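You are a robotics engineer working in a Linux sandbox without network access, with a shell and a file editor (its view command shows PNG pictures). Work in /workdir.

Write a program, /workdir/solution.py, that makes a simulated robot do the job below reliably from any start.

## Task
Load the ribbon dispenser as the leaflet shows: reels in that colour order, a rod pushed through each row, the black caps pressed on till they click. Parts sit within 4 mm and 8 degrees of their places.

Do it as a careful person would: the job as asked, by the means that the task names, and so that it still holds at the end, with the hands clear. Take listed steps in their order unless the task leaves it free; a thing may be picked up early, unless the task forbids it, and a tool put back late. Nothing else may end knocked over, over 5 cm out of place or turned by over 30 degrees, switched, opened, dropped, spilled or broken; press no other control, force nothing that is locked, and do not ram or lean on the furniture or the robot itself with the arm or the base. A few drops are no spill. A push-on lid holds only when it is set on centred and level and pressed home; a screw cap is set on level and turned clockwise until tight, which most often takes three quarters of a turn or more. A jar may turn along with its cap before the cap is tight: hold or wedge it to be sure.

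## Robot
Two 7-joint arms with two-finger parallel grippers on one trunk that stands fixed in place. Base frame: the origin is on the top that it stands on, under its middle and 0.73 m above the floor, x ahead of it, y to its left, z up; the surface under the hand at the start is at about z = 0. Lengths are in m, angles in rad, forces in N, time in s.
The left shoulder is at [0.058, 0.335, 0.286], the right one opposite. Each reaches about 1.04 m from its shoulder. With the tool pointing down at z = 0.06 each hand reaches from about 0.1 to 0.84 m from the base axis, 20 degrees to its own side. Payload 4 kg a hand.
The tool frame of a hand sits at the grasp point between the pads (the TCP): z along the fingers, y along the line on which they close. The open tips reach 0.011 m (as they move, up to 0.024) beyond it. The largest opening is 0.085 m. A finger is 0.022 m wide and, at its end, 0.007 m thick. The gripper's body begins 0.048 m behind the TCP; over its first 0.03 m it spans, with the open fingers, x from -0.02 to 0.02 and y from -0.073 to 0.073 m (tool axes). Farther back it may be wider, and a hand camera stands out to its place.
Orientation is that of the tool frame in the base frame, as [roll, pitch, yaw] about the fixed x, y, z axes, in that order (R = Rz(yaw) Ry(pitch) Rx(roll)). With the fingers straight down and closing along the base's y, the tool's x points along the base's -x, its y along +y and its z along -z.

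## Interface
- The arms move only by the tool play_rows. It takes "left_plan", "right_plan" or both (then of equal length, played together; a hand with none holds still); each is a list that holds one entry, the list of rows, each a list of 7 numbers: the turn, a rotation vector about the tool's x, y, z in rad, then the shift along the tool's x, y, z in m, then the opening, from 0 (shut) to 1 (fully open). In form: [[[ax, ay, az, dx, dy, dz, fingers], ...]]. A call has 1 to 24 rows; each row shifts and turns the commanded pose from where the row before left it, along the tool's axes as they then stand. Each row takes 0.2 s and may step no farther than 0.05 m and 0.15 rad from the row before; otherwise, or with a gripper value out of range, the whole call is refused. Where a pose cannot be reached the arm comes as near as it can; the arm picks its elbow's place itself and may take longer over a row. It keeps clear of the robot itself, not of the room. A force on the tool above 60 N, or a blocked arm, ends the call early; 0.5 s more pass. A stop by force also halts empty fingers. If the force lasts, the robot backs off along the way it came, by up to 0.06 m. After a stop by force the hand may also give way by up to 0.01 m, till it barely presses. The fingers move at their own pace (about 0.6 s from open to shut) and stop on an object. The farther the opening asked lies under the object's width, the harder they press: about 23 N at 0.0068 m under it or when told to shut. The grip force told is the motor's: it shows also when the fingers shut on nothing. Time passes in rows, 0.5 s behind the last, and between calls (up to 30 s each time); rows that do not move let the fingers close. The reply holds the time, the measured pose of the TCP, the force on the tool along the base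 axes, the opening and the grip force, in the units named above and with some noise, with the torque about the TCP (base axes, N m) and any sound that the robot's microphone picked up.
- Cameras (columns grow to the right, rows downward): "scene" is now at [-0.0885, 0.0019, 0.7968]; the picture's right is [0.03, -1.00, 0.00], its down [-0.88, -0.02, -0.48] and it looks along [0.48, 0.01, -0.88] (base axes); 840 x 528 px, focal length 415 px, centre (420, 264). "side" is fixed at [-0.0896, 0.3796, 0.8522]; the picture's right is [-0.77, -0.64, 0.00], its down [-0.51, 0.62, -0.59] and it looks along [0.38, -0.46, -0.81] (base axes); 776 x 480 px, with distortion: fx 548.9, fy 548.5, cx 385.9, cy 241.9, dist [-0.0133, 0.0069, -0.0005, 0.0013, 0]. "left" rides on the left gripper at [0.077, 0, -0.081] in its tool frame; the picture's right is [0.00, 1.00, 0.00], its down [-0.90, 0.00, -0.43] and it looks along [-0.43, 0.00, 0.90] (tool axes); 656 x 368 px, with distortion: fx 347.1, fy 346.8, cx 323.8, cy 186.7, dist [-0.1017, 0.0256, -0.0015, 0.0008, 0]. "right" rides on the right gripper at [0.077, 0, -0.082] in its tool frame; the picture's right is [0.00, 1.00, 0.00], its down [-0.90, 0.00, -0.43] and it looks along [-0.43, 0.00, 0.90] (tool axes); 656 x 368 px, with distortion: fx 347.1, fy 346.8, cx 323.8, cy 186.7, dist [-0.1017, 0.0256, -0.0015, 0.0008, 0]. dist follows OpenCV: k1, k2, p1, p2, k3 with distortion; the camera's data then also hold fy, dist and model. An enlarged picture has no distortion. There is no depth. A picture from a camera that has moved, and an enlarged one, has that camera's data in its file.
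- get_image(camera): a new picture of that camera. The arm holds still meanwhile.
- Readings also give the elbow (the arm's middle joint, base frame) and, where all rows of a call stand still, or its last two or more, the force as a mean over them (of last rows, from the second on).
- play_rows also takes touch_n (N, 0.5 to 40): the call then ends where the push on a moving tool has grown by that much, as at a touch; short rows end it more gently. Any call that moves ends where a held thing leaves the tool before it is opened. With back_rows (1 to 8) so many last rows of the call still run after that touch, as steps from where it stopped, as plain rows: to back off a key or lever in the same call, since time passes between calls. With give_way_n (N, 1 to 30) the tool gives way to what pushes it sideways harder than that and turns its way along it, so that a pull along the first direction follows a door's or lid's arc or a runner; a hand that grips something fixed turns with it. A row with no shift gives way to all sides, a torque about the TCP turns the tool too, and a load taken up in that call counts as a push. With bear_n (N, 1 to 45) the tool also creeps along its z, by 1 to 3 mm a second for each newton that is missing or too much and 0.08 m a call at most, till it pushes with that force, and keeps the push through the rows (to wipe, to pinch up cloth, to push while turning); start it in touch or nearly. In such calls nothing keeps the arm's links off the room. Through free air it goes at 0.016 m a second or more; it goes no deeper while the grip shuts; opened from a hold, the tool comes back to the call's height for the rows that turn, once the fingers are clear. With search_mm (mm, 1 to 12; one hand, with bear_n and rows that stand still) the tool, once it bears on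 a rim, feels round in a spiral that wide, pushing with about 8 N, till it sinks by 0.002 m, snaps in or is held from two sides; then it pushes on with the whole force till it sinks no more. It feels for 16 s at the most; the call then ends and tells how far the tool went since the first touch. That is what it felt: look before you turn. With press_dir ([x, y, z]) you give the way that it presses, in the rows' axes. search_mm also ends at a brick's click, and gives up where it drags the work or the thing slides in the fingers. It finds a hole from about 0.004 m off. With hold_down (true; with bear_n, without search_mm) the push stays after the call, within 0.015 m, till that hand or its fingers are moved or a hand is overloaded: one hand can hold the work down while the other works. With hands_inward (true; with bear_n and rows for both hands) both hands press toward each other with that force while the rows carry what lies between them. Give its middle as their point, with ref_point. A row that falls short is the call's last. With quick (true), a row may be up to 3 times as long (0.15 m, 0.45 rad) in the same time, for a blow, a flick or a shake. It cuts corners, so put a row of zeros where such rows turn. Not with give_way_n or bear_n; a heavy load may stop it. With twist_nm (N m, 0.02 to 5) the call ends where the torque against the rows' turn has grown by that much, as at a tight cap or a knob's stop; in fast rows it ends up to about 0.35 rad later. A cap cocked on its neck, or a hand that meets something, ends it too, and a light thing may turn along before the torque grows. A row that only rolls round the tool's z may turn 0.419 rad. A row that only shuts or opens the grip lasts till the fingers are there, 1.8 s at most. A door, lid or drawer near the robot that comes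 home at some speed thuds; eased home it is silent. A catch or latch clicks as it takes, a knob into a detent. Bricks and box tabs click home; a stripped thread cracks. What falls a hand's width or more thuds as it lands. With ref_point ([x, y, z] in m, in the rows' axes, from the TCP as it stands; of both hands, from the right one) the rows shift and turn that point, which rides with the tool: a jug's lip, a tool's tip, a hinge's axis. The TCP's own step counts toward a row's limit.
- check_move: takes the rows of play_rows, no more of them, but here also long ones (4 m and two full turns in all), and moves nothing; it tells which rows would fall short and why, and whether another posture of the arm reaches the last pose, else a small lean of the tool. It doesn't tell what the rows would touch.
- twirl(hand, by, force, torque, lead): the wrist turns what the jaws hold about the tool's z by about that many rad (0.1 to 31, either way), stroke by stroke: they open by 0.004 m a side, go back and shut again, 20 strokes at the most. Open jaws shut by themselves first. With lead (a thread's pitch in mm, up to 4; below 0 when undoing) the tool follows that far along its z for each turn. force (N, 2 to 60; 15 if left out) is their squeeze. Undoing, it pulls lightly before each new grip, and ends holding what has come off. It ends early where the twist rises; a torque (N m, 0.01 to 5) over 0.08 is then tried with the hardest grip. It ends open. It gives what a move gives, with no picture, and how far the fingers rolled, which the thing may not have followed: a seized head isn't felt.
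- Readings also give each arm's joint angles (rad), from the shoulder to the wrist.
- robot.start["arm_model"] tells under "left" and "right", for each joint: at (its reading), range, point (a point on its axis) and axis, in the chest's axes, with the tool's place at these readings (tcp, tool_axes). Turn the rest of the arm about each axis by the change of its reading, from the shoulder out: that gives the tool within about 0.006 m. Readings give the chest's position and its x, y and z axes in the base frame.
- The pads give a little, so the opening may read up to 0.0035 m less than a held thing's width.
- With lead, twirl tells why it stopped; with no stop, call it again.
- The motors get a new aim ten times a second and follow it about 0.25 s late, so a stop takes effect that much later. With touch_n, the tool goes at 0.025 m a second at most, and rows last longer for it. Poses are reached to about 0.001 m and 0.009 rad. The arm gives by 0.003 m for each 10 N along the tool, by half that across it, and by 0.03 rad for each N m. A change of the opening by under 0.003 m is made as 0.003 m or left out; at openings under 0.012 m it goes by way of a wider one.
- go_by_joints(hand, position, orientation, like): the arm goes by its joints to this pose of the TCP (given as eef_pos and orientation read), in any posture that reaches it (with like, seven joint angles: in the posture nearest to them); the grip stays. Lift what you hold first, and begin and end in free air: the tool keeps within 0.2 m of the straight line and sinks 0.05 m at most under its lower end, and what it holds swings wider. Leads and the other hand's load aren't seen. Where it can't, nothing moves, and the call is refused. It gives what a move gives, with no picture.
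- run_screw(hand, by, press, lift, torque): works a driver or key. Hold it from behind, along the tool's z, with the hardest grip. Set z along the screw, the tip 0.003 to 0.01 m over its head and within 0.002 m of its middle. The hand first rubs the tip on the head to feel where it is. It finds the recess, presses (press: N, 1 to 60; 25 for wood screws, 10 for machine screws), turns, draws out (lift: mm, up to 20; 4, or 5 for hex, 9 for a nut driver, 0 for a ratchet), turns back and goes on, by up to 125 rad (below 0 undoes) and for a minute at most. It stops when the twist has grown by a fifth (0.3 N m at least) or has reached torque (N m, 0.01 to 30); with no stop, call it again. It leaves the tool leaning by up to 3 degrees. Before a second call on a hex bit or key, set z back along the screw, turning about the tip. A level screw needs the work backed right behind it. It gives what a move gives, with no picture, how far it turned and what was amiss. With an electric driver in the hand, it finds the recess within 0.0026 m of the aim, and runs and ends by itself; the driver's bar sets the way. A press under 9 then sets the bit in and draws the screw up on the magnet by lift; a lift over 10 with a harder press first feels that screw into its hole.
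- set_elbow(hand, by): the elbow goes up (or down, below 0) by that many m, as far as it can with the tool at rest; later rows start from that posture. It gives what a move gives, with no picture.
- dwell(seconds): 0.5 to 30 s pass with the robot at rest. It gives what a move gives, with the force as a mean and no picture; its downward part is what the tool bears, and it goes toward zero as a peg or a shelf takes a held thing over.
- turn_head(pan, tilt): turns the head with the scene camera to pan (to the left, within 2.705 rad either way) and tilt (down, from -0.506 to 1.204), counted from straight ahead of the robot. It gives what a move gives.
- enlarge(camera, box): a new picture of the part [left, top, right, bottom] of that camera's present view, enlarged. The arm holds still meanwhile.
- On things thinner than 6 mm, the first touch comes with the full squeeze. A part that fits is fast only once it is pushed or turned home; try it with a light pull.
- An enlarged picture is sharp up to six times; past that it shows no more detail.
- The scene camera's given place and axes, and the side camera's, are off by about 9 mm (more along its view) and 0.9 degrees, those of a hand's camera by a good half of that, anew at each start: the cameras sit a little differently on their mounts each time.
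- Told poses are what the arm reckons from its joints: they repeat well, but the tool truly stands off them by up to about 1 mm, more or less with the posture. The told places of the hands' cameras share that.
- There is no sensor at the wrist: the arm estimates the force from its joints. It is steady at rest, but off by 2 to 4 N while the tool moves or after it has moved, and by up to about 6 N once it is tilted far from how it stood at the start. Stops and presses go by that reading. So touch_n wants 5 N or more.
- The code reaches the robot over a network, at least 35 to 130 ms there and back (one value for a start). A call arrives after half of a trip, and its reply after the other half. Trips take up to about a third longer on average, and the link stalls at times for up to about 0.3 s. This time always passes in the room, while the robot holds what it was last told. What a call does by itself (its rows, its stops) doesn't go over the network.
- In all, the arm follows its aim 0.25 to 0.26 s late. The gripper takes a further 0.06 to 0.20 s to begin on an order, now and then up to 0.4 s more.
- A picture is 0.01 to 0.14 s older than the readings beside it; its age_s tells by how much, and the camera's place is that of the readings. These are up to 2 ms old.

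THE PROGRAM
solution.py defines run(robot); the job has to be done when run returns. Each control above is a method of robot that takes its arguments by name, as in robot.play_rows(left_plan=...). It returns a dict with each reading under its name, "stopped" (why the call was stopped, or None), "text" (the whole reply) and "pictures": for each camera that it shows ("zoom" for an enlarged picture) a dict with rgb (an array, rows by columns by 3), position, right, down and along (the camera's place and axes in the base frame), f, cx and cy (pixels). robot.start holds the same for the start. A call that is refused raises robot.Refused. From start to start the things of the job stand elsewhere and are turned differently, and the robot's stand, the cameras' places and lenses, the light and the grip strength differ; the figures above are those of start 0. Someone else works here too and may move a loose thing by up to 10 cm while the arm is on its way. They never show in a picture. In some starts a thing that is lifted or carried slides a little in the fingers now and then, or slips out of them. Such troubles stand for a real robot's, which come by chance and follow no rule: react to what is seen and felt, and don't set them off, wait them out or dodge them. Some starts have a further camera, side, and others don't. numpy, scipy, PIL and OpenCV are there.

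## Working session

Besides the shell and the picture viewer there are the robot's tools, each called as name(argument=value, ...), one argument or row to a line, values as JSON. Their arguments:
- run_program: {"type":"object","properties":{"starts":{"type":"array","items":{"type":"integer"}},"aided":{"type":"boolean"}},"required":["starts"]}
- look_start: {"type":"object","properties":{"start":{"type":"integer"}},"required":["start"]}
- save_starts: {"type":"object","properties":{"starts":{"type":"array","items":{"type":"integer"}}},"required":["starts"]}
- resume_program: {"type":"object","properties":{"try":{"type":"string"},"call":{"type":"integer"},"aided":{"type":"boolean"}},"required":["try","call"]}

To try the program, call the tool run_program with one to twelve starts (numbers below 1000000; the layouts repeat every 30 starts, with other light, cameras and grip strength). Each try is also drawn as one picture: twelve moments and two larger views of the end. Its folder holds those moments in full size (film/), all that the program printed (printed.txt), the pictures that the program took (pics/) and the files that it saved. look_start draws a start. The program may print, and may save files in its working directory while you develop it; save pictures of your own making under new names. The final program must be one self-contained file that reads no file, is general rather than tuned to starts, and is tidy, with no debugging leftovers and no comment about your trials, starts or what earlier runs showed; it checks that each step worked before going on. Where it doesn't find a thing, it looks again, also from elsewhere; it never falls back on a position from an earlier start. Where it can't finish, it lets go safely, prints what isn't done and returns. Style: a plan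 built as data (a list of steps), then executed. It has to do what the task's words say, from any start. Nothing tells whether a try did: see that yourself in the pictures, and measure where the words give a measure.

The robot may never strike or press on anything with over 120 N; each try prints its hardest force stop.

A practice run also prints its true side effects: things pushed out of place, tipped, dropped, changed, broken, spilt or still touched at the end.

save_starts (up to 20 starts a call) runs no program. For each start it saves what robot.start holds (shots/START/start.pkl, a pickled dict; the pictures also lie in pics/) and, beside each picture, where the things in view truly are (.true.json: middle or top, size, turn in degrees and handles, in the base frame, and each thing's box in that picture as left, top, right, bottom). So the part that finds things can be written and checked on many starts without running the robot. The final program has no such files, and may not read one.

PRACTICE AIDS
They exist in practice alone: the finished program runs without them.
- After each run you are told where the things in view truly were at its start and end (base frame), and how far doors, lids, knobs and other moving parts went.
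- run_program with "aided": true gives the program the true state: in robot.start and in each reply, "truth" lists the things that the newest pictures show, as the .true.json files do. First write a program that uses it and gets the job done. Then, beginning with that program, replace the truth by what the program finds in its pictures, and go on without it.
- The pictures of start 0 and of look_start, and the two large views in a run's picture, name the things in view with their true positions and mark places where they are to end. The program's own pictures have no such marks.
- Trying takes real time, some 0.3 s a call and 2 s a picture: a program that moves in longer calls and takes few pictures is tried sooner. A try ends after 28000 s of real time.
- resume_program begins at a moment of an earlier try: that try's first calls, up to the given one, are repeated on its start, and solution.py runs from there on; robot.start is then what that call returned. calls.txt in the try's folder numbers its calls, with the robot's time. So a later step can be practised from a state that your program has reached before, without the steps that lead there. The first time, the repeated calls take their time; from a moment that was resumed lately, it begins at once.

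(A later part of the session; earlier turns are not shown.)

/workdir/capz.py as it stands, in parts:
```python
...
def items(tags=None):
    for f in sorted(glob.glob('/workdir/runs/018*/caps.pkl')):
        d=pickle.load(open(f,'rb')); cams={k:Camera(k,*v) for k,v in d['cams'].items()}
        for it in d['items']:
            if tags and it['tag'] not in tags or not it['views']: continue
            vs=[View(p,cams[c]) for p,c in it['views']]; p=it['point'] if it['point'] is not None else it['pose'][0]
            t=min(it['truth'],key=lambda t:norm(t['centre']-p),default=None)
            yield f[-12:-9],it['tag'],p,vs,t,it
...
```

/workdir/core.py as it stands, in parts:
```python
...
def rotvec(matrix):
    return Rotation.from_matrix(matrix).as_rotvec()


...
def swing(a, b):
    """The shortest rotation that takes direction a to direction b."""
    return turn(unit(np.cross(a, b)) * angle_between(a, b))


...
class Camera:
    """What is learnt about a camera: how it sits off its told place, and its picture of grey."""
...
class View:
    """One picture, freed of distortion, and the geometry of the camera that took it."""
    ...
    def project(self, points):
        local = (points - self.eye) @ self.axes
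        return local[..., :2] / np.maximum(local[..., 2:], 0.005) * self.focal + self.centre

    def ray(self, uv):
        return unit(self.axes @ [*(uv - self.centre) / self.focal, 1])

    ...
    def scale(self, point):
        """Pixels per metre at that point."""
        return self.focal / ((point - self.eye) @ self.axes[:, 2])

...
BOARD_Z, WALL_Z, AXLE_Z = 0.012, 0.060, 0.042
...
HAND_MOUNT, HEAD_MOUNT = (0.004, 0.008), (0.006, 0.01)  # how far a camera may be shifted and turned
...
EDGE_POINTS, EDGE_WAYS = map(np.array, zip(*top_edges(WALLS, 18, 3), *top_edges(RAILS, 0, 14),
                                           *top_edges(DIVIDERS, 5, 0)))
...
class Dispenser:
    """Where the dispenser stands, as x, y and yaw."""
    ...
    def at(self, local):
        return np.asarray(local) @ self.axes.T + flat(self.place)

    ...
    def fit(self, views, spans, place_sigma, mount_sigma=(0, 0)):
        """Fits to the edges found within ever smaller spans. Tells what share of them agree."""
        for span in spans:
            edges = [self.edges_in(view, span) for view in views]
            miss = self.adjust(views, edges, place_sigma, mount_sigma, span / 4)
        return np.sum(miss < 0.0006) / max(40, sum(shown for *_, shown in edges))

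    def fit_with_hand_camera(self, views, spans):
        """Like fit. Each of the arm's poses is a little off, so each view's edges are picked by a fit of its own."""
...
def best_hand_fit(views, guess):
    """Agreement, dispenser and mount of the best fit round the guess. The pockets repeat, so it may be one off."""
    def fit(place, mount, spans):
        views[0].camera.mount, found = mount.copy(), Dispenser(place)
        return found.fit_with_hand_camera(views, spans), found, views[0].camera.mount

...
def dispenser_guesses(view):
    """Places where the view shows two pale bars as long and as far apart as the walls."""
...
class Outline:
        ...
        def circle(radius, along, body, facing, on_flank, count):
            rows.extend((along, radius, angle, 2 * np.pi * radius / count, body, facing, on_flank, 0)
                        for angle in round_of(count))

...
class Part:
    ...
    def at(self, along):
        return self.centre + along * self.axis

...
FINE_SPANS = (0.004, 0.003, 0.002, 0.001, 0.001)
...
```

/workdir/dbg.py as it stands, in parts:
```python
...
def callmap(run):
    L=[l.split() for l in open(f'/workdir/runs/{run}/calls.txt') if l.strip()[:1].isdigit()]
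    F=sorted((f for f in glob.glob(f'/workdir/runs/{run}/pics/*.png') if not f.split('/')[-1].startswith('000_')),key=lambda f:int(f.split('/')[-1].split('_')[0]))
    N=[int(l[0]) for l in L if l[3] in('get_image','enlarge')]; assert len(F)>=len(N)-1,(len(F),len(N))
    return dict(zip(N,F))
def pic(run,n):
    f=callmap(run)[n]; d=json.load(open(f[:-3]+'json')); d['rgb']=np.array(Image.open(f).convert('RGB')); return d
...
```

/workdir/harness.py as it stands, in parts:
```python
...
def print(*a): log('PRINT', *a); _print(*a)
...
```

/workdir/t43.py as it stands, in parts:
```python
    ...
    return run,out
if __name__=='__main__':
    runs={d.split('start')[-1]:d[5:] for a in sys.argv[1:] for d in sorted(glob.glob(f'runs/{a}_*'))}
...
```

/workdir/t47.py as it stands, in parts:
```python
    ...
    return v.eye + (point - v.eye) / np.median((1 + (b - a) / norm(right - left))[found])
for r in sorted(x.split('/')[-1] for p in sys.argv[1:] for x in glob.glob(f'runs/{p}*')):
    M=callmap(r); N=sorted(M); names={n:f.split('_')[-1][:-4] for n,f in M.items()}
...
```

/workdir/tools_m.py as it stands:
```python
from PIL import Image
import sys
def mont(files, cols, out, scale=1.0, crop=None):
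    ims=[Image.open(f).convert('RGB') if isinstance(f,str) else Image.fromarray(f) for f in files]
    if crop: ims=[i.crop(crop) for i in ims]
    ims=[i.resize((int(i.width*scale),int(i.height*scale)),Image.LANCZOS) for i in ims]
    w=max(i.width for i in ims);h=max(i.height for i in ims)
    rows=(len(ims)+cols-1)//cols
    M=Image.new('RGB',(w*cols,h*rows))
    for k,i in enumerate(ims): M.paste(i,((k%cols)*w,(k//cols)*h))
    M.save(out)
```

run_program(
  starts=[61002,61035,61068,61101,61134,61167,61200,61233,61266,61299],
)

```text
start 61002: the program ran to its end; ended at 4409 s after 2318 calls; force stops 0; side effects: none; picture: runs/057_start61002/film.png
truly, at the start (base frame, m): green ribbon reel middle [0.242, 0.296, 0.036], turned 0.0 degrees; teal ribbon reel middle [0.337, 0.14, 0.036], turned 0.0 degrees; blue ribbon reel middle [0.242, 0.192, 0.036], turned 0.0 degrees; purple ribbon reel middle [0.337, 0.244, 0.036], turned 0.0 degrees; wooden rod middle [0.203, -0.238, 0.027], turned -157.0 degrees; pink ribbon reel middle [0.242, 0.244, 0.036], turned 0.0 degrees; red ribbon reel middle [0.337, 0.296, 0.036], turned 0.0 degrees; orange ribbon reel middle [0.242, 0.14, 0.036], turned 0.0 degrees; yellow ribbon reel middle [0.337, 0.192, 0.036], turned 0.0 degrees; wooden rod middle [0.161, -0.238, 0.027], turned -157.0 degrees; black end cap middle [0.172, 0.104, 0.022], turned 0.0 degrees; black end cap middle [0.172, 0.159, 0.022], turned 0.0 degrees; ribbon leaflet middle [0.526, -0.017, 0.133], turned -91.0 degrees; ribbon dispenser middle [0.285, -0.02, 0.036], turned -90.0 degrees; ribbon work board middle [0.275, -0.02, 0.013], turned -90.0 degrees
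truly, at the end (base frame, m): green ribbon reel middle [0.244, 0.029, 0.042], turned 180.0 degrees; teal ribbon reel middle [0.246, -0.004, 0.042], turned 0.0 degrees; blue ribbon reel middle [0.244, -0.035, 0.042], turned 180.0 degrees; purple ribbon reel middle [0.246, -0.067, 0.042], turned 0.0 degrees; wooden rod middle [0.325, -0.025, 0.041], turned 180.0 degrees; pink ribbon reel middle [0.324, 0.029, 0.042], turned 180.0 degrees; red ribbon reel middle [0.326, -0.004, 0.042], turned 0.0 degrees; orange ribbon reel middle [0.325, -0.035, 0.042], turned 0.0 degrees; yellow ribbon reel middle [0.326, -0.068, 0.042], turned 0.0 degrees; wooden rod middle [0.245, -0.025, 0.041], turned 180.0 degrees; black end cap middle [0.166, 0.042, 0.022], turned 4.0 degrees; black end cap middle [0.172, 0.159, 0.022], turned 0.0 degrees
black cap of the far row: the fingers did not shut on the black cap as they should
wood rod of the far row: no longer seen in its place
wood rod of the far row: the wood rod is nowhere to be seen
wood rod of the far row: the wood rod is nowhere to be seen
wood rod of the far row: the wood rod is nowhere to be seen
wood rod of the far row: the wood rod is nowhere to be seen
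wood rod of the far row: the wood rod is nowhere to be seen
wood rod of the far row: the wood rod is nowhere to be seen
wood rod of the far row: the wood rod is nowhere to be seen
wood rod of the far row: the wood rod is nowhere to be seen
wood rod of the far row: the wood rod is nowhere to be seen
wood rod of the far row: the wood rod is nowhere to be seen
wood rod of the far row: the wood rod is nowhere to be seen
Stopped: the wood rod of the far row failed 12 times
Not done: wood rod of the far row, black cap of the far row, black cap of the near row

start 61035: the program ran to its end; ended at 599 s after 368 calls; force stops 0; side effects: none; picture: runs/057_start61035/film.png
truly, at the start (base frame, m): green ribbon reel middle [0.292, 0.246, 0.036], turned 0.0 degrees; teal ribbon reel middle [0.387, 0.09, 0.036], turned 0.0 degrees; blue ribbon reel middle [0.292, 0.142, 0.036], turned 0.0 degrees; purple ribbon reel middle [0.387, 0.194, 0.036], turned 0.0 degrees; wooden rod middle [0.253, -0.287, 0.027], turned -157.0 degrees; pink ribbon reel middle [0.292, 0.194, 0.036], turned 0.0 degrees; red ribbon reel middle [0.387, 0.246, 0.036], turned 0.0 degrees; orange ribbon reel middle [0.292, 0.09, 0.036], turned 0.0 degrees; yellow ribbon reel middle [0.387, 0.142, 0.036], turned 0.0 degrees; wooden rod middle [0.211, -0.288, 0.027], turned -157.0 degrees; black end cap middle [0.222, 0.054, 0.022], turned 0.0 degrees; black end cap middle [0.222, 0.109, 0.022], turned 0.0 degrees; ribbon leaflet middle [0.597, -0.027, 0.133], turned -84.0 degrees; ribbon dispenser middle [0.335, -0.07, 0.036], turned -90.0 degrees; ribbon work board middle [0.325, -0.07, 0.013], turned -90.0 degrees
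truly, at the end (base frame, m): green ribbon reel middle [0.296, -0.022, 0.042], turned 0.0 degrees; teal ribbon reel middle [0.294, -0.054, 0.042], turned 0.0 degrees; blue ribbon reel middle [0.295, -0.085, 0.042], turned 0.0 degrees; purple ribbon reel middle [0.295, -0.117, 0.042], turned 0.0 degrees; wooden rod middle [0.375, -0.075, 0.041], turned -180.0 degrees; pink ribbon reel middle [0.375, -0.021, 0.042], turned 0.0 degrees; red ribbon reel middle [0.374, -0.054, 0.042], turned 0.0 degrees; orange ribbon reel middle [0.374, -0.086, 0.042], turned 0.0 degrees; yellow ribbon reel middle [0.374, -0.117, 0.042], turned 0.0 degrees; wooden rod middle [0.295, -0.075, 0.041], turned -180.0 degrees; black end cap middle [0.295, 0.014, 0.041], turned 0.0 degrees; black end cap middle [0.375, 0.014, 0.041], turned 0.0 degrees
orange reel of the far row: the orange reel slipped out of the fingers
Once more: the left arm was stopped: stopped in row 3 (left hand): the held thing left the tool; the commanded pose is now the measured one
Done: the dispenser is loaded.

start 61068: the program ran to its end; ended at 559 s after 351 calls; force stops 0; side effects: none; picture: runs/057_start61068/film.png
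truly, at the start (base frame, m): green ribbon reel middle [0.292, 0.246, 0.036], turned 0.0 degrees; teal ribbon reel middle [0.387, 0.09, 0.036], turned 0.0 degrees; blue ribbon reel middle [0.292, 0.142, 0.036], turned 0.0 degrees; purple ribbon reel middle [0.387, 0.194, 0.036], turned 0.0 degrees; wooden rod middle [0.253, -0.287, 0.027], turned -157.0 degrees; pink ribbon reel middle [0.292, 0.194, 0.036], turned 0.0 degrees; red ribbon reel middle [0.387, 0.246, 0.036], turned 0.0 degrees; orange ribbon reel middle [0.292, 0.09, 0.036], turned 0.0 degrees; yellow ribbon reel middle [0.387, 0.142, 0.036], turned 0.0 degrees; wooden rod middle [0.211, -0.288, 0.027], turned -157.0 degrees; black end cap middle [0.222, 0.054, 0.022], turned 0.0 degrees; black end cap middle [0.222, 0.109, 0.022], turned 0.0 degrees; ribbon leaflet middle [0.586, -0.096, 0.133], turned -93.0 degrees; ribbon dispenser middle [0.335, -0.07, 0.036], turned -90.0 degrees; ribbon work board middle [0.325, -0.07, 0.013], turned -90.0 degrees
truly, at the end (base frame, m): green ribbon reel middle [0.295, -0.022, 0.042], turned 0.0 degrees; teal ribbon reel middle [0.296, -0.053, 0.042], turned 0.0 degrees; blue ribbon reel middle [0.294, -0.086, 0.042], turned 0.0 degrees; purple ribbon reel middle [0.295, -0.117, 0.042], turned 0.0 degrees; wooden rod middle [0.375, -0.075, 0.041], turned -180.0 degrees; pink ribbon reel middle [0.375, -0.021, 0.042], turned 0.0 degrees; red ribbon reel middle [0.375, -0.054, 0.042], turned 0.0 degrees; orange ribbon reel middle [0.374, -0.085, 0.042], turned 0.0 degrees; yellow ribbon reel middle [0.376, -0.117, 0.042], turned 0.0 degrees; wooden rod middle [0.295, -0.076, 0.041], turned -180.0 degrees; black end cap middle [0.295, 0.013, 0.041], turned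 0.0 degrees; black end cap middle [0.375, 0.014, 0.041], turned 0.0 degrees
Done: the dispenser is loaded.

start 61101: the program ran to its end; ended at 555 s after 346 calls; force stops 0; side effects: none; picture: runs/057_start61101/film.png
truly, at the start (base frame, m): green ribbon reel middle [0.292, 0.346, 0.036], turned 0.0 degrees; teal ribbon reel middle [0.387, 0.19, 0.036], turned 0.0 degrees; blue ribbon reel middle [0.292, 0.242, 0.036], turned 0.0 degrees; purple ribbon reel middle [0.387, 0.294, 0.036], turned 0.0 degrees; wooden rod middle [0.253, -0.188, 0.027], turned -157.0 degrees; pink ribbon reel middle [0.292, 0.294, 0.036], turned 0.0 degrees; red ribbon reel middle [0.387, 0.346, 0.036], turned 0.0 degrees; orange ribbon reel middle [0.292, 0.19, 0.036], turned 0.0 degrees; yellow ribbon reel middle [0.387, 0.242, 0.036], turned 0.0 degrees; wooden rod middle [0.211, -0.188, 0.027], turned -157.0 degrees; black end cap middle [0.222, 0.154, 0.022], turned 0.0 degrees; black end cap middle [0.222, 0.209, 0.022], turned 0.0 degrees; ribbon dispenser middle [0.335, 0.03, 0.036], turned -90.0 degrees; ribbon leaflet middle [0.582, -0.038, 0.133], turned -91.0 degrees; ribbon work board middle [0.325, 0.03, 0.013], turned -90.0 degrees
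truly, at the end (base frame, m): green ribbon reel middle [0.295, 0.078, 0.042], turned 0.0 degrees; teal ribbon reel middle [0.294, 0.046, 0.042], turned 0.0 degrees; blue ribbon reel middle [0.294, 0.014, 0.042], turned 0.0 degrees; purple ribbon reel middle [0.295, -0.018, 0.042], turned 0.0 degrees; wooden rod middle [0.375, 0.024, 0.041], turned -180.0 degrees; pink ribbon reel middle [0.374, 0.078, 0.042], turned 0.0 degrees; red ribbon reel middle [0.375, 0.046, 0.042], turned 0.0 degrees; orange ribbon reel middle [0.374, 0.014, 0.042], turned 0.0 degrees; yellow ribbon reel middle [0.374, -0.017, 0.042], turned 0.0 degrees; wooden rod middle [0.294, 0.025, 0.041], turned -180.0 degrees; black end cap middle [0.294, 0.113, 0.041], turned 0.0 degrees; black end cap middle [0.374, 0.113, 0.041], turned -180.0 degrees
Done: the dispenser is loaded.

start 61134: the program ran to its end; ended at 580 s after 351 calls; force stops 0; side effects: none; picture: runs/057_start61134/film.png
truly, at the start (base frame, m): green ribbon reel middle [0.242, 0.296, 0.036], turned 0.0 degrees; teal ribbon reel middle [0.337, 0.14, 0.036], turned 0.0 degrees; blue ribbon reel middle [0.242, 0.192, 0.036], turned 0.0 degrees; purple ribbon reel middle [0.337, 0.244, 0.036], turned 0.0 degrees; wooden rod middle [0.203, -0.238, 0.027], turned -157.0 degrees; pink ribbon reel middle [0.242, 0.244, 0.036], turned 0.0 degrees; red ribbon reel middle [0.337, 0.296, 0.036], turned 0.0 degrees; orange ribbon reel middle [0.242, 0.14, 0.036], turned 0.0 degrees; yellow ribbon reel middle [0.337, 0.192, 0.036], turned 0.0 degrees; wooden rod middle [0.161, -0.238, 0.027], turned -157.0 degrees; black end cap middle [0.172, 0.104, 0.022], turned 0.0 degrees; black end cap middle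 [0.172, 0.159, 0.022], turned 0.0 degrees; ribbon leaflet middle [0.545, -0.075, 0.133], turned -92.0 degrees; ribbon dispenser middle [0.285, -0.02, 0.036], turned -90.0 degrees; ribbon work board middle [0.275, -0.02, 0.013], turned -90.0 degrees
truly, at the end (base frame, m): green ribbon reel middle [0.245, 0.029, 0.042], turned 0.0 degrees; teal ribbon reel middle [0.244, -0.004, 0.042], turned 0.0 degrees; blue ribbon reel middle [0.245, -0.036, 0.042], turned 0.0 degrees; purple ribbon reel middle [0.244, -0.067, 0.042], turned 0.0 degrees; wooden rod middle [0.324, -0.025, 0.041], turned -180.0 degrees; pink ribbon reel middle [0.323, 0.029, 0.042], turned -180.0 degrees; red ribbon reel middle [0.324, -0.004, 0.042], turned 0.0 degrees; orange ribbon reel middle [0.324, -0.036, 0.042], turned 0.0 degrees; yellow ribbon reel middle [0.324, -0.067, 0.042], turned 0.0 degrees; wooden rod middle [0.244, -0.026, 0.041], turned -180.0 degrees; black end cap middle [0.324, 0.064, 0.041], turned 0.0 degrees; black end cap middle [0.244, 0.063, 0.041], turned 0.0 degrees
Done: the dispenser is loaded.

start 61167: the program ran to its end; ended at 135 s after 62 calls; force stops 0; side effects: none; picture: runs/057_start61167/film.png
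truly, at the start (base frame, m): green ribbon reel middle [0.242, 0.246, 0.036], turned 0.0 degrees; teal ribbon reel middle [0.337, 0.09, 0.036], turned 0.0 degrees; blue ribbon reel middle [0.242, 0.142, 0.036], turned 0.0 degrees; purple ribbon reel middle [0.337, 0.194, 0.036], turned 0.0 degrees; wooden rod middle [0.203, -0.288, 0.027], turned -157.0 degrees; pink ribbon reel middle [0.242, 0.194, 0.036], turned 0.0 degrees; red ribbon reel middle [0.337, 0.246, 0.036], turned 0.0 degrees; orange ribbon reel middle [0.242, 0.09, 0.036], turned 0.0 degrees; yellow ribbon reel middle [0.337, 0.142, 0.036], turned 0.0 degrees; wooden rod middle [0.161, -0.288, 0.027], turned -157.0 degrees; black end cap middle [0.172, 0.054, 0.022], turned 0.0 degrees; black end cap middle [0.172, 0.109, 0.022], turned 0.0 degrees; ribbon leaflet middle [0.546, -0.057, 0.133], turned -93.0 degrees; ribbon dispenser middle [0.285, -0.07, 0.036], turned -90.0 degrees; ribbon work board middle [0.275, -0.07, 0.013], turned -90.0 degrees
truly, at the end (base frame, m): green ribbon reel middle [0.242, 0.246, 0.036], turned 0.0 degrees; teal ribbon reel middle [0.337, 0.09, 0.036], turned 0.0 degrees; blue ribbon reel middle [0.242, 0.142, 0.036], turned 0.0 degrees; purple ribbon reel middle [0.337, 0.194, 0.036], turned 0.0 degrees; wooden rod middle [0.203, -0.288, 0.027], turned -157.0 degrees; pink ribbon reel middle [0.242, 0.194, 0.036], turned 0.0 degrees; red ribbon reel middle [0.337, 0.246, 0.036], turned 0.0 degrees; orange ribbon reel middle [0.242, 0.09, 0.036], turned 0.0 degrees; yellow ribbon reel middle [0.337, 0.142, 0.036], turned 0.0 degrees; wooden rod middle [0.161, -0.288, 0.027], turned -157.0 degrees; black end cap middle [0.172, 0.054, 0.022], turned 0.0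 degrees; black end cap middle [0.172, 0.109, 0.022], turned 0.0 degrees
Once more: the right camera's views of the dispenser don't agree
Once more: the right camera's views of the dispenser don't agree
Stopped: the right camera's views of the dispenser don't agree
Not done: the whole job

start 61200: the program ran to its end; ended at 607 s after 375 calls; force stops 0; side effects: none; picture: runs/057_start61200/film.png
truly, at the start (base frame, m): green ribbon reel middle [0.292, 0.246, 0.036], turned 0.0 degrees; teal ribbon reel middle [0.387, 0.09, 0.036], turned 0.0 degrees; blue ribbon reel middle [0.292, 0.142, 0.036], turned 0.0 degrees; purple ribbon reel middle [0.387, 0.194, 0.036], turned 0.0 degrees; wooden rod middle [0.253, -0.288, 0.027], turned -157.0 degrees; pink ribbon reel middle [0.292, 0.194, 0.036], turned 0.0 degrees; red ribbon reel middle [0.387, 0.246, 0.036], turned 0.0 degrees; orange ribbon reel middle [0.292, 0.09, 0.036], turned 0.0 degrees; yellow ribbon reel middle [0.387, 0.142, 0.036], turned 0.0 degrees; wooden rod middle [0.211, -0.288, 0.027], turned -157.0 degrees; black end cap middle [0.222, 0.054, 0.022], turned 0.0 degrees; black end cap middle [0.222, 0.109, 0.022], turned 0.0 degrees; ribbon dispenser middle [0.335, -0.07, 0.036], turned -90.0 degrees; ribbon work board middle [0.325, -0.07, 0.013], turned -90.0 degrees; ribbon leaflet middle [0.599, -0.146, 0.133], turned -90.0 degrees
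truly, at the end (base frame, m): green ribbon reel middle [0.295, -0.022, 0.042], turned 0.0 degrees; teal ribbon reel middle [0.295, -0.053, 0.042], turned 1.0 degrees; blue ribbon reel middle [0.296, -0.085, 0.042], turned 0.0 degrees; purple ribbon reel middle [0.295, -0.117, 0.042], turned 0.0 degrees; wooden rod middle [0.375, -0.076, 0.041], turned -180.0 degrees; pink ribbon reel middle [0.374, -0.021, 0.042], turned 0.0 degrees; red ribbon reel middle [0.374, -0.053, 0.042], turned 0.0 degrees; orange ribbon reel middle [0.374, -0.085, 0.042], turned 0.0 degrees; yellow ribbon reel middle [0.374, -0.117, 0.042], turned 0.0 degrees; wooden rod middle [0.295, -0.075, 0.041], turned -180.0 degrees; black end cap middle [0.375, 0.013, 0.041], turned 0.0 degrees; black end cap middle [0.295, 0.014, 0.041], turned 0.0 degrees; ribbon leaflet middle [0.599, -0.146, 0.133], turned -90.0 degrees
orange reel of the far row: the orange reel needs a better grip
Done: the dispenser is loaded.

start 61233: the program ran to its end; ended at 662 s after 424 calls; force stops 0; side effects: none; picture: runs/057_start61233/film.png
truly, at the start (base frame, m): green ribbon reel middle [0.292, 0.396, 0.036], turned 0.0 degrees; teal ribbon reel middle [0.387, 0.24, 0.036], turned 0.0 degrees; blue ribbon reel middle [0.292, 0.292, 0.036], turned 0.0 degrees; purple ribbon reel middle [0.387, 0.344, 0.036], turned 0.0 degrees; wooden rod middle [0.253, -0.137, 0.027], turned -157.0 degrees; pink ribbon reel middle [0.292, 0.344, 0.036], turned 0.0 degrees; red ribbon reel middle [0.387, 0.396, 0.036], turned 0.0 degrees; orange ribbon reel middle [0.292, 0.24, 0.036], turned 0.0 degrees; yellow ribbon reel middle [0.387, 0.292, 0.036], turned 0.0 degrees; wooden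 rod middle [0.211, -0.138, 0.027], turned -157.0 degrees; black end cap middle [0.222, 0.204, 0.022], turned 0.0 degrees; black end cap middle [0.222, 0.259, 0.022], turned 0.0 degrees; ribbon leaflet middle [0.596, 0.028, 0.133], turned -93.0 degrees; ribbon dispenser middle [0.335, 0.08, 0.036], turned -90.0 degrees; ribbon work board middle [0.325, 0.08, 0.013], turned -90.0 degrees
truly, at the end (base frame, m): green ribbon reel middle [0.296, 0.129, 0.042], turned 0.0 degrees; teal ribbon reel middle [0.295, 0.097, 0.042], turned 0.0 degrees; blue ribbon reel middle [0.295, 0.064, 0.042], turned 0.0 degrees; purple ribbon reel middle [0.296, 0.033, 0.042], turned 0.0 degrees; wooden rod middle [0.375, 0.075, 0.041], turned -180.0 degrees; pink ribbon reel middle [0.376, 0.128, 0.042], turned 0.0 degrees; red ribbon reel middle [0.376, 0.097, 0.042], turned 0.0 degrees; orange ribbon reel middle [0.376, 0.065, 0.042], turned 0.0 degrees; yellow ribbon reel middle [0.375, 0.033, 0.042], turned 0.0 degrees; wooden rod middle [0.295, 0.074, 0.041], turned -180.0 degrees; black end cap middle [0.295, 0.163, 0.041], turned 0.0 degrees; black end cap middle [0.375, 0.164, 0.041], turned -180.0 degrees
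orange reel of the far row: the orange reel slipped out of the fingers
Done: the dispenser is loaded.

start 61266: the program ran to its end; ended at 661 s after 397 calls; force stops 0; side effects: none; picture: runs/057_start61266/film.png
truly, at the start (base frame, m): green ribbon reel middle [0.242, 0.196, 0.036], turned 0.0 degrees; teal ribbon reel middle [0.337, 0.04, 0.036], turned 0.0 degrees; blue ribbon reel middle [0.242, 0.092, 0.036], turned 0.0 degrees; purple ribbon reel middle [0.337, 0.144, 0.036], turned 0.0 degrees; wooden rod middle [0.203, -0.338, 0.027], turned -157.0 degrees; pink ribbon reel middle [0.242, 0.144, 0.036], turned 0.0 degrees; red ribbon reel middle [0.337, 0.196, 0.036], turned 0.0 degrees; orange ribbon reel middle [0.242, 0.04, 0.036], turned 0.0 degrees; yellow ribbon reel middle [0.337, 0.092, 0.036], turned 0.0 degrees; wooden rod middle [0.161, -0.338, 0.027], turned -157.0 degrees; black end cap middle [0.172, 0.004, 0.022], turned 0.0 degrees; black end cap middle [0.172, 0.059, 0.022], turned 0.0 degrees; ribbon leaflet middle [0.547, -0.096, 0.133], turned -85.0 degrees; ribbon dispenser middle [0.285, -0.12, 0.036], turned -90.0 degrees; ribbon work board middle [0.275, -0.12, 0.013], turned -90.0 degrees
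truly, at the end (base frame, m): green ribbon reel middle [0.244, -0.072, 0.042], turned -180.0 degrees; teal ribbon reel middle [0.246, -0.104, 0.042], turned 0.0 degrees; blue ribbon reel middle [0.246, -0.136, 0.042], turned 0.0 degrees; purple ribbon reel middle [0.245, -0.167, 0.042], turned 0.0 degrees; wooden rod middle [0.325, -0.125, 0.041], turned -180.0 degrees; pink ribbon reel middle [0.326, -0.071, 0.042], turned 0.0 degrees; red ribbon reel middle [0.326, -0.104, 0.042], turned 0.0 degrees; orange ribbon reel middle [0.326, -0.135, 0.042], turned 0.0 degrees; yellow ribbon reel middle [0.326, -0.167, 0.042], turned 0.0 degrees; wooden rod middle [0.245, -0.125, 0.041], turned -180.0 degrees; black end cap middle [0.245, -0.036, 0.041], turned 0.0 degrees; black end cap middle [0.325, -0.036, 0.041], turned 0.0 degrees; ribbon dispenser middle [0.285, -0.12, 0.036], turned -90.0 degrees; ribbon leaflet middle [0.547, -0.096, 0.133], turned -85.0 degrees
Done: the dispenser is loaded.

start 61299: the program ran to its end; ended at 565 s after 345 calls; force stops 0; side effects: none; picture: runs/057_start61299/film.png
truly, at the start (base frame, m): green ribbon reel middle [0.292, 0.296, 0.036], turned 0.0 degrees; teal ribbon reel middle [0.387, 0.14, 0.036], turned 0.0 degrees; blue ribbon reel middle [0.292, 0.192, 0.036], turned 0.0 degrees; purple ribbon reel middle [0.387, 0.244, 0.036], turned 0.0 degrees; wooden rod middle [0.253, -0.237, 0.027], turned -157.0 degrees; pink ribbon reel middle [0.292, 0.244, 0.036], turned 0.0 degrees; red ribbon reel middle [0.387, 0.296, 0.036], turned 0.0 degrees; orange ribbon reel middle [0.292, 0.14, 0.036], turned 0.0 degrees; yellow ribbon reel middle [0.387, 0.192, 0.036], turned 0.0 degrees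; wooden rod middle [0.211, -0.238, 0.027], turned -157.0 degrees; black end cap middle [0.222, 0.104, 0.022], turned 0.0 degrees; black end cap middle [0.222, 0.159, 0.022], turned 0.0 degrees; ribbon dispenser middle [0.335, -0.02, 0.036], turned -90.0 degrees; ribbon leaflet middle [0.584, -0.005, 0.133], turned -92.0 degrees; ribbon work board middle [0.325, -0.02, 0.013], turned -90.0 degrees
truly, at the end (base frame, m): green ribbon reel middle [0.293, 0.029, 0.042], turned -180.0 degrees; teal ribbon reel middle [0.295, -0.004, 0.042], turned 0.0 degrees; blue ribbon reel middle [0.295, -0.035, 0.042], turned 0.0 degrees; purple ribbon reel middle [0.296, -0.067, 0.042], turned 0.0 degrees; wooden rod middle [0.375, -0.025, 0.041], turned -180.0 degrees; pink ribbon reel middle [0.375, 0.029, 0.042], turned 0.0 degrees; red ribbon reel middle [0.376, -0.004, 0.042], turned 0.0 degrees; orange ribbon reel middle [0.375, -0.035, 0.042], turned 0.0 degrees; yellow ribbon reel middle [0.376, -0.067, 0.042], turned 0.0 degrees; wooden rod middle [0.294, -0.025, 0.041], turned -180.0 degrees; black end cap middle [0.374, 0.064, 0.041], turned 0.0 degrees; black end cap middle [0.294, 0.064, 0.041], turned 180.0 degrees
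Done: the dispenser is loaded.
```

```bash
cd /workdir && cat > t49.py <<'E'
from dbg import *
r='057_start61167'; M=callmap(r); N=sorted(M); names={n:f.split('_')[-1][:-4] for n,f in M.items()}; print(names)
def overlay(D,v):
    im=np.ascontiguousarray(np.uint8(v.rgb))
    for p in v.project(D.at(EDGE_POINTS)): cv2.circle(im,tuple(int(c) for c in p),1,(0,255,0),-1)
    return im
T=Dispenser([0.285,-0.07,0]); ims=[]
S=Camera('scene'); ov=View(pic(r,N[0]),S); G=dispenser_guesses(ov); print(np.array(G)*1000)
D=Dispenser(G[0]); z=View(pic(r,N[1]),S); print(D.fit([z],(0.012,0.008,0.004,0.002,0.001),0.02),D.place*1000); ims.append(overlay(D,z))
C=Camera('right'); V=[View(pic(r,n),C) for n in N if names[n]=='right'][:5]
for g in (D,T):
    a,F,m=best_hand_fit(V,g); print(a,F.place*1000,m*1000)
C.mount=m
ims+=[overlay(F,v) for v in V]
mont([cv2.resize(i,(656,368)) for i in ims],3,'v.png',0.8)
E
python3 t49.py
```

```text
{7: 'scene', 8: 'zoom', 9: 'zoom', 11: 'right', 13: 'right', 17: 'right', 19: 'right', 21: 'right', 26: 'scene', 27: 'zoom', 28: 'zoom', 30: 'right', 32: 'right', 35: 'right', 37: 'right', 39: 'right', 44: 'scene', 45: 'zoom', 46: 'zoom', 48: 'right', 50: 'right', 53: 'right', 55: 'right', 57: 'right'}
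[[296.4 -48.4  52.4]
 [346.5 -47.8  52.4]
 [244.  -48.    0. ]]
0.6129032258064516 [297.9 -50.4  -2.1]
0.21654929577464788 [285.1 -75.8   0.2] [-8.2 11.7  4.  44.3 37.1  7.3]
0.19295154185022026 [301.1 -52.6 330.3] [  13.6  -11.2   -0.2  -39.3   48.8 -312.2]
```

View /workdir/v.png

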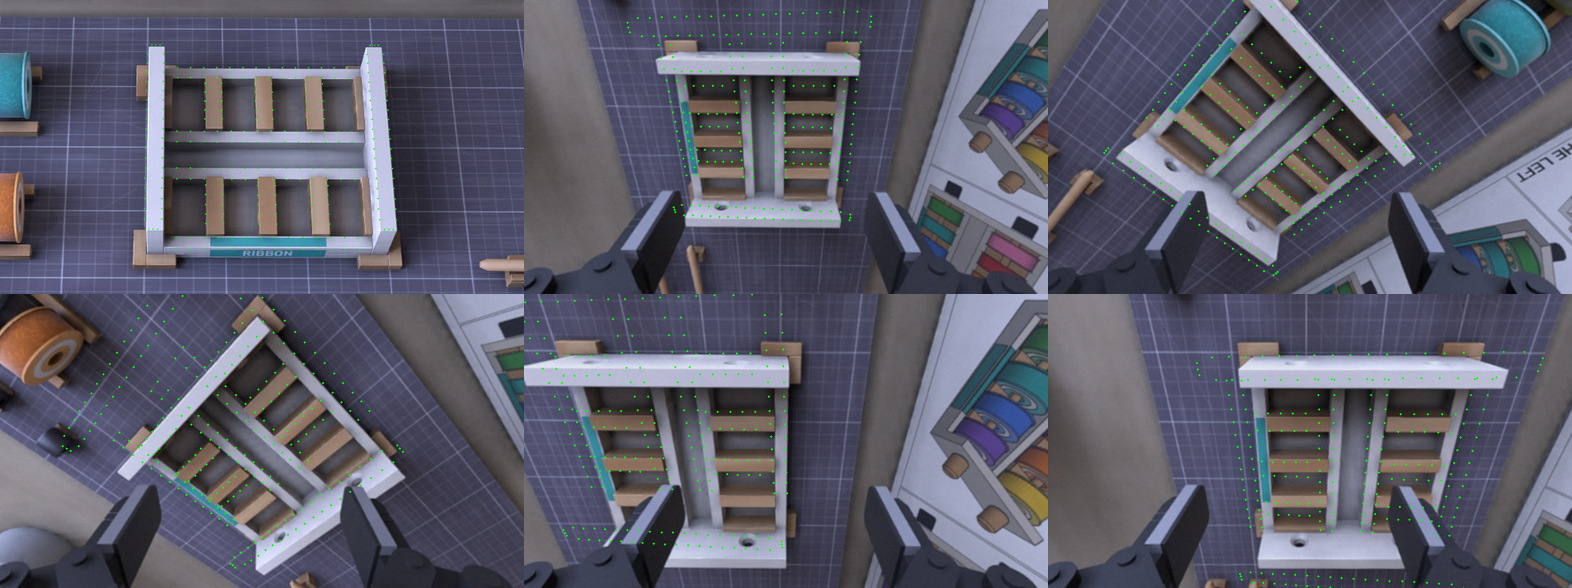

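```bash
cd /workdir && cat >> t49.py <<'E'
C.mount=np.zeros(6); ims=[overlay(T,v) for v in V]
for v in V:
    A=Dispenser(T.place); print('%.2f'%A.fit([v],(0.012,0.008,0.004,0.002,0.001),0.02),A.place*1000, v.scale(T.at(Z*0.04)))
for k in (0,1,2):
    Vk=[View(pic(r,n),C) for n in N if names[n]=='right'][5*k:5*k+5]; print([np.round(v.told_eye*1000) for v in Vk]); print([pic(r,n).get('age_s') for n in N if names[n]=='right'][5*k:5*k+5])
print({k:v for k,v in pic(r,11).items() if k!='rgb'})
mont([cv2.resize(i,(656,368)) for i in ims],3,'v.png',0.8)
E
python3 t49.py | tail -13
```

```text
0.19295154185022026 [301.1 -52.6 330.3] [  13.6  -11.2   -0.2  -39.3   48.8 -312.2]
0.21 [283.3 -71.3  -7. ] 1619.8368615741829
0.19 [282.3 -72.3  -6.1] 1927.2627599613652
0.22 [287.1 -69.  -14.6] 1843.0185893069877
0.20 [281.7 -68.4  -0.9] 2059.373924767067
0.14 [286.9 -69.2 -11.7] 2056.3108996925234
[array([299.,  21., 234.]), array([247.,   1., 203.]), array([350.,   0., 203.]), array([349.,  22., 183.]), array([248.,  22., 183.])]
[0.106, 0.109, 0.094, 0.121, 0.1]
[array([297.,  23., 233.]), array([247.,  -0., 202.]), array([350.,  -1., 203.]), array([348.,  22., 183.]), array([247.,  22., 184.])]
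[0.102, 0.095, 0.117, 0.11, 0.1]
[array([298.,  23., 232.]), array([246.,   0., 203.]), array([351.,  -0., 203.]), array([349.,  22., 183.]), array([249.,  22., 184.])]
[0.114, 0.107, 0.095, 0.112, 0.115]
{'position': [0.2992, 0.0212, 0.2339], 'right': [1.0, 0.0017, -0.0015], 'down': [0.0022, -0.9022, 0.4312], 'along': [-0.0005, -0.4312, -0.9022], 'f': 347.1, 'cx': 323.8, 'cy': 186.7, 'fy': 346.8, 'dist': [-0.1017, 0.0256, -0.0015, 0.0008, 0], 'model': 'radial', 'age_s': 0.106}
```

View /workdir/v.png

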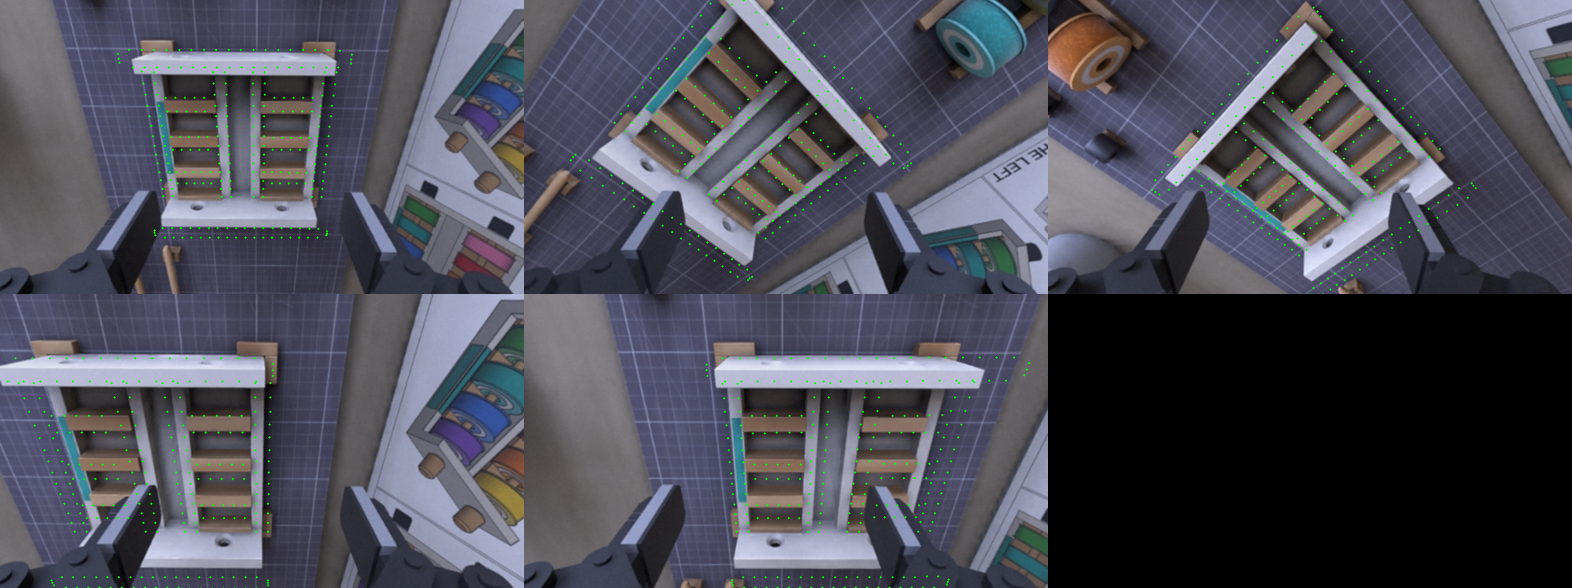

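```bash
cd /workdir && cat t43.py; cat > t50.py <<'E'
# mounts of all recorded runs -> mounts.pkl
from dbg import *
from multiprocessing import Pool
import sys
def one(r):
  try:
    M=callmap(r); N=sorted(M); names={n:f.split('_')[-1][:-4] for n,f in M.items()}
    S=Camera('scene'); ov=View(pic(r,N[0]),S); D=Dispenser(dispenser_guesses(ov)[0]); D.fit([View(pic(r,N[1]),S)],(0.012,0.008,0.004,0.002,0.001),0.02)
    out=dict(run=r,guess=D.place.copy())
    for side in('right','left'):
        C=Camera(side); ns=[n for n in N if names[n]==side][:5]; V=[View(pic(r,n),C) for n in ns]
        if not V: continue
        a,F,m=best_hand_fit(V,D)
        if a<0.4:
            C.mount=np.array([0,0,-0.025,0,0,0]); F=Dispenser(D.place); a=F.fit_with_hand_camera(V,(0.024,0.012,0.012,0.006,0.006)); m=C.mount
        out[side]=(a,F.place,m,ns)
    view=View(pic(r,N[1]),S); ray=view.ray(view.project(D.at(AXLE_Z*Z))); S.mount[3:]+=rotvec(swing(ray,F.at(AXLE_Z*Z)-view.eye))@view.told_axes
    F=Dispenser(F.place); out['scene']=(F.fit([view],FINE_SPANS,0,HEAD_MOUNT),F.place,S.mount,N[:3])
    return out
  except Exception as e: print(r,repr(e))
if __name__=='__main__':
    R=sorted(x.split('/')[-1] for p in sys.argv[1:] for x in glob.glob(f'runs/{p}*'))
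    O=[o for o in Pool(2).map(one,R) if o]; pickle.dump(O,open('mounts.pkl','wb'))
    for k in('right','left','scene'):
        A=np.array([o[k][2] for o in O if k in o])*1000; print(k,len(A),'mean',A.mean(0),'std',A.std(0),'\n  min',A.min(0),'max',A.max(0),'agree',np.percentile([o[k][0] for o in O if k in o],[0,10,50])*100); print('  z',np.sort(A[:,2]).round().astype(int))
E
time OMP_NUM_THREADS=1 timeout 570 python3 t50.py 041 042 044 046 053 054 056_start51 057
```

```text
from dbg import *
import sys,time,core
from multiprocessing import Pool
cv2.setNumThreads(1)
def one(run):
    try: M=callmap(run)
    except Exception: return None
    names={n:f.split('_')[-1][:-4] for n,f in M.items()}; N=sorted(M)
    if sum(k=='left' for k in names.values())<5 or names[N[0]]!='scene': return None
    sc=Camera('scene'); D=Dispenser(dispenser_guesses(View(pic(run,N[0]),sc))[0]); D.fit([View(pic(run,N[1]),sc)],(0.012,0.008,0.004,0.002,0.001),0.02)
    out=[]; g=np.random.default_rng(1); orig=Dispenser.fit_with_hand_camera; cnt=[0]
    def counted(s,*a): cnt[0]+=1; return orig(s,*a)
    Dispenser.fit_with_hand_camera=counted
    for side in('right','left'):
        cam=Camera(side); V=[View(pic(run,n),cam) for n in N if names[n]==side][:5]
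        for k in range(4):
            cnt[0]=0; a,F,m=best_hand_fit(V,Dispenser(D.place+(k>0)*g.normal(size=3)*[0.01,0.01,0.02]))
            e=min(np.hypot(F.place[0]-x,F.place[1]-y) for x in(.235,.285,.335,.385) for y in(-.12,-.07,-.02,.03,.08))
            out.append((side,k,round(float(a),2),round(float(e)*1000,1),cnt[0]-4))
    Dispenser.fit_with_hand_camera=orig
    return run,out
if __name__=='__main__':
    runs={d.split('start')[-1]:d[5:] for a in sys.argv[1:] for d in sorted(glob.glob(f'runs/{a}_*'))}
    with Pool(4) as p: R=[r for r in p.imap_unordered(one,runs.values()) if r]
    A=np.array([o[2:] for _,out in R for o in out]); print(len(R),'runs; agreement pct',np.percentile(A[:,0]*100,[0,5,50]),'err',np.percentile(A[:,1],[50,99,100]),'starts',np.bincount(A[:,2].astype(int)))
    for run,out in R:
        bad=[o for o in out if o[3]>3 or o[4]>9 or o[2]<0.6]
        if bad: print(run,bad)
right 72 mean [-0.2  0.  -1.2 -0.3 -0.7 -0.8] std [3.1 2.8 6.3 6.8 6.6 6.8] 
  min [ -6.4  -6.2 -23.6 -13.7 -16.4 -18.2] max [11.1  6.3 14.6 17.7 14.5 11.6] agree [57.4 63.5 72.1]
  z [-24 -15 -13 -12 -11  -9  -9  -8  -8  -8  -8  -7  -7  -7  -7  -6  -6  -5  -5  -4  -4  -4  -4  -4  -3  -3  -3  -3  -3  -3  -2  -2  -2  -1   0   0   0   0   0   0   0   0   1   1   1   1   1   1   2
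   2   2   2   2   2   2   3   3   4   4   4   5   5   5   5   5   5   5   7   8  11  13  15]
left 70 mean [-0.2 -0.4  0.9 -1.5 -0.4 -1.4] std [3.4 3.3 6.1 6.  5.6 5.4] 
  min [ -8.9  -7.3 -14.1 -14.2 -14.8 -15.3] max [ 7.7  6.8 13.5 10.7 13.  11.3] agree [65.  68.4 76.4]
  z [-14 -10 -10  -9  -9  -8  -8  -8  -7  -7  -6  -6  -5  -4  -4  -4  -3  -3  -3  -3  -3  -3  -2  -2  -2  -2  -1   0   0   0   0   0   0   0   1   1   1   2   2   2   2   2   2   3   4   4   4   4   5
   5   6   6   6   6   6   7   7   7   8   8   8   8   8   9   9   9  10  10  10  13]
scene 72 mean [ 0.5  9.3 -0.2 10.9 -1.4 -2.5] std [4.6 4.7 9.9 9.8 8.1 7.8] 
  min [-10.9  -0.5 -22.5 -11.7 -18.5 -28.8] max [12.9 18.2 22.3 31.9 19.5 15.9] agree [69.  75.8 82.3]
  z [-22 -16 -15 -15 -14 -14 -14 -14 -12 -12 -11 -10 -10 -10 -10  -9  -8  -8  -8  -7  -7  -7  -7  -7  -6  -6  -5  -5  -5  -4  -4  -3  -3  -3  -2  -2  -1   1   1   2   2   2   3   3   3   4   4   5   6
   6   7   7   8   8   8   9   9   9   9  10  10  10  11  11  12  13  14  15  16  18  21  22]
real	3m35.954s
user	6m25.336s
sys	0m28.293s
```

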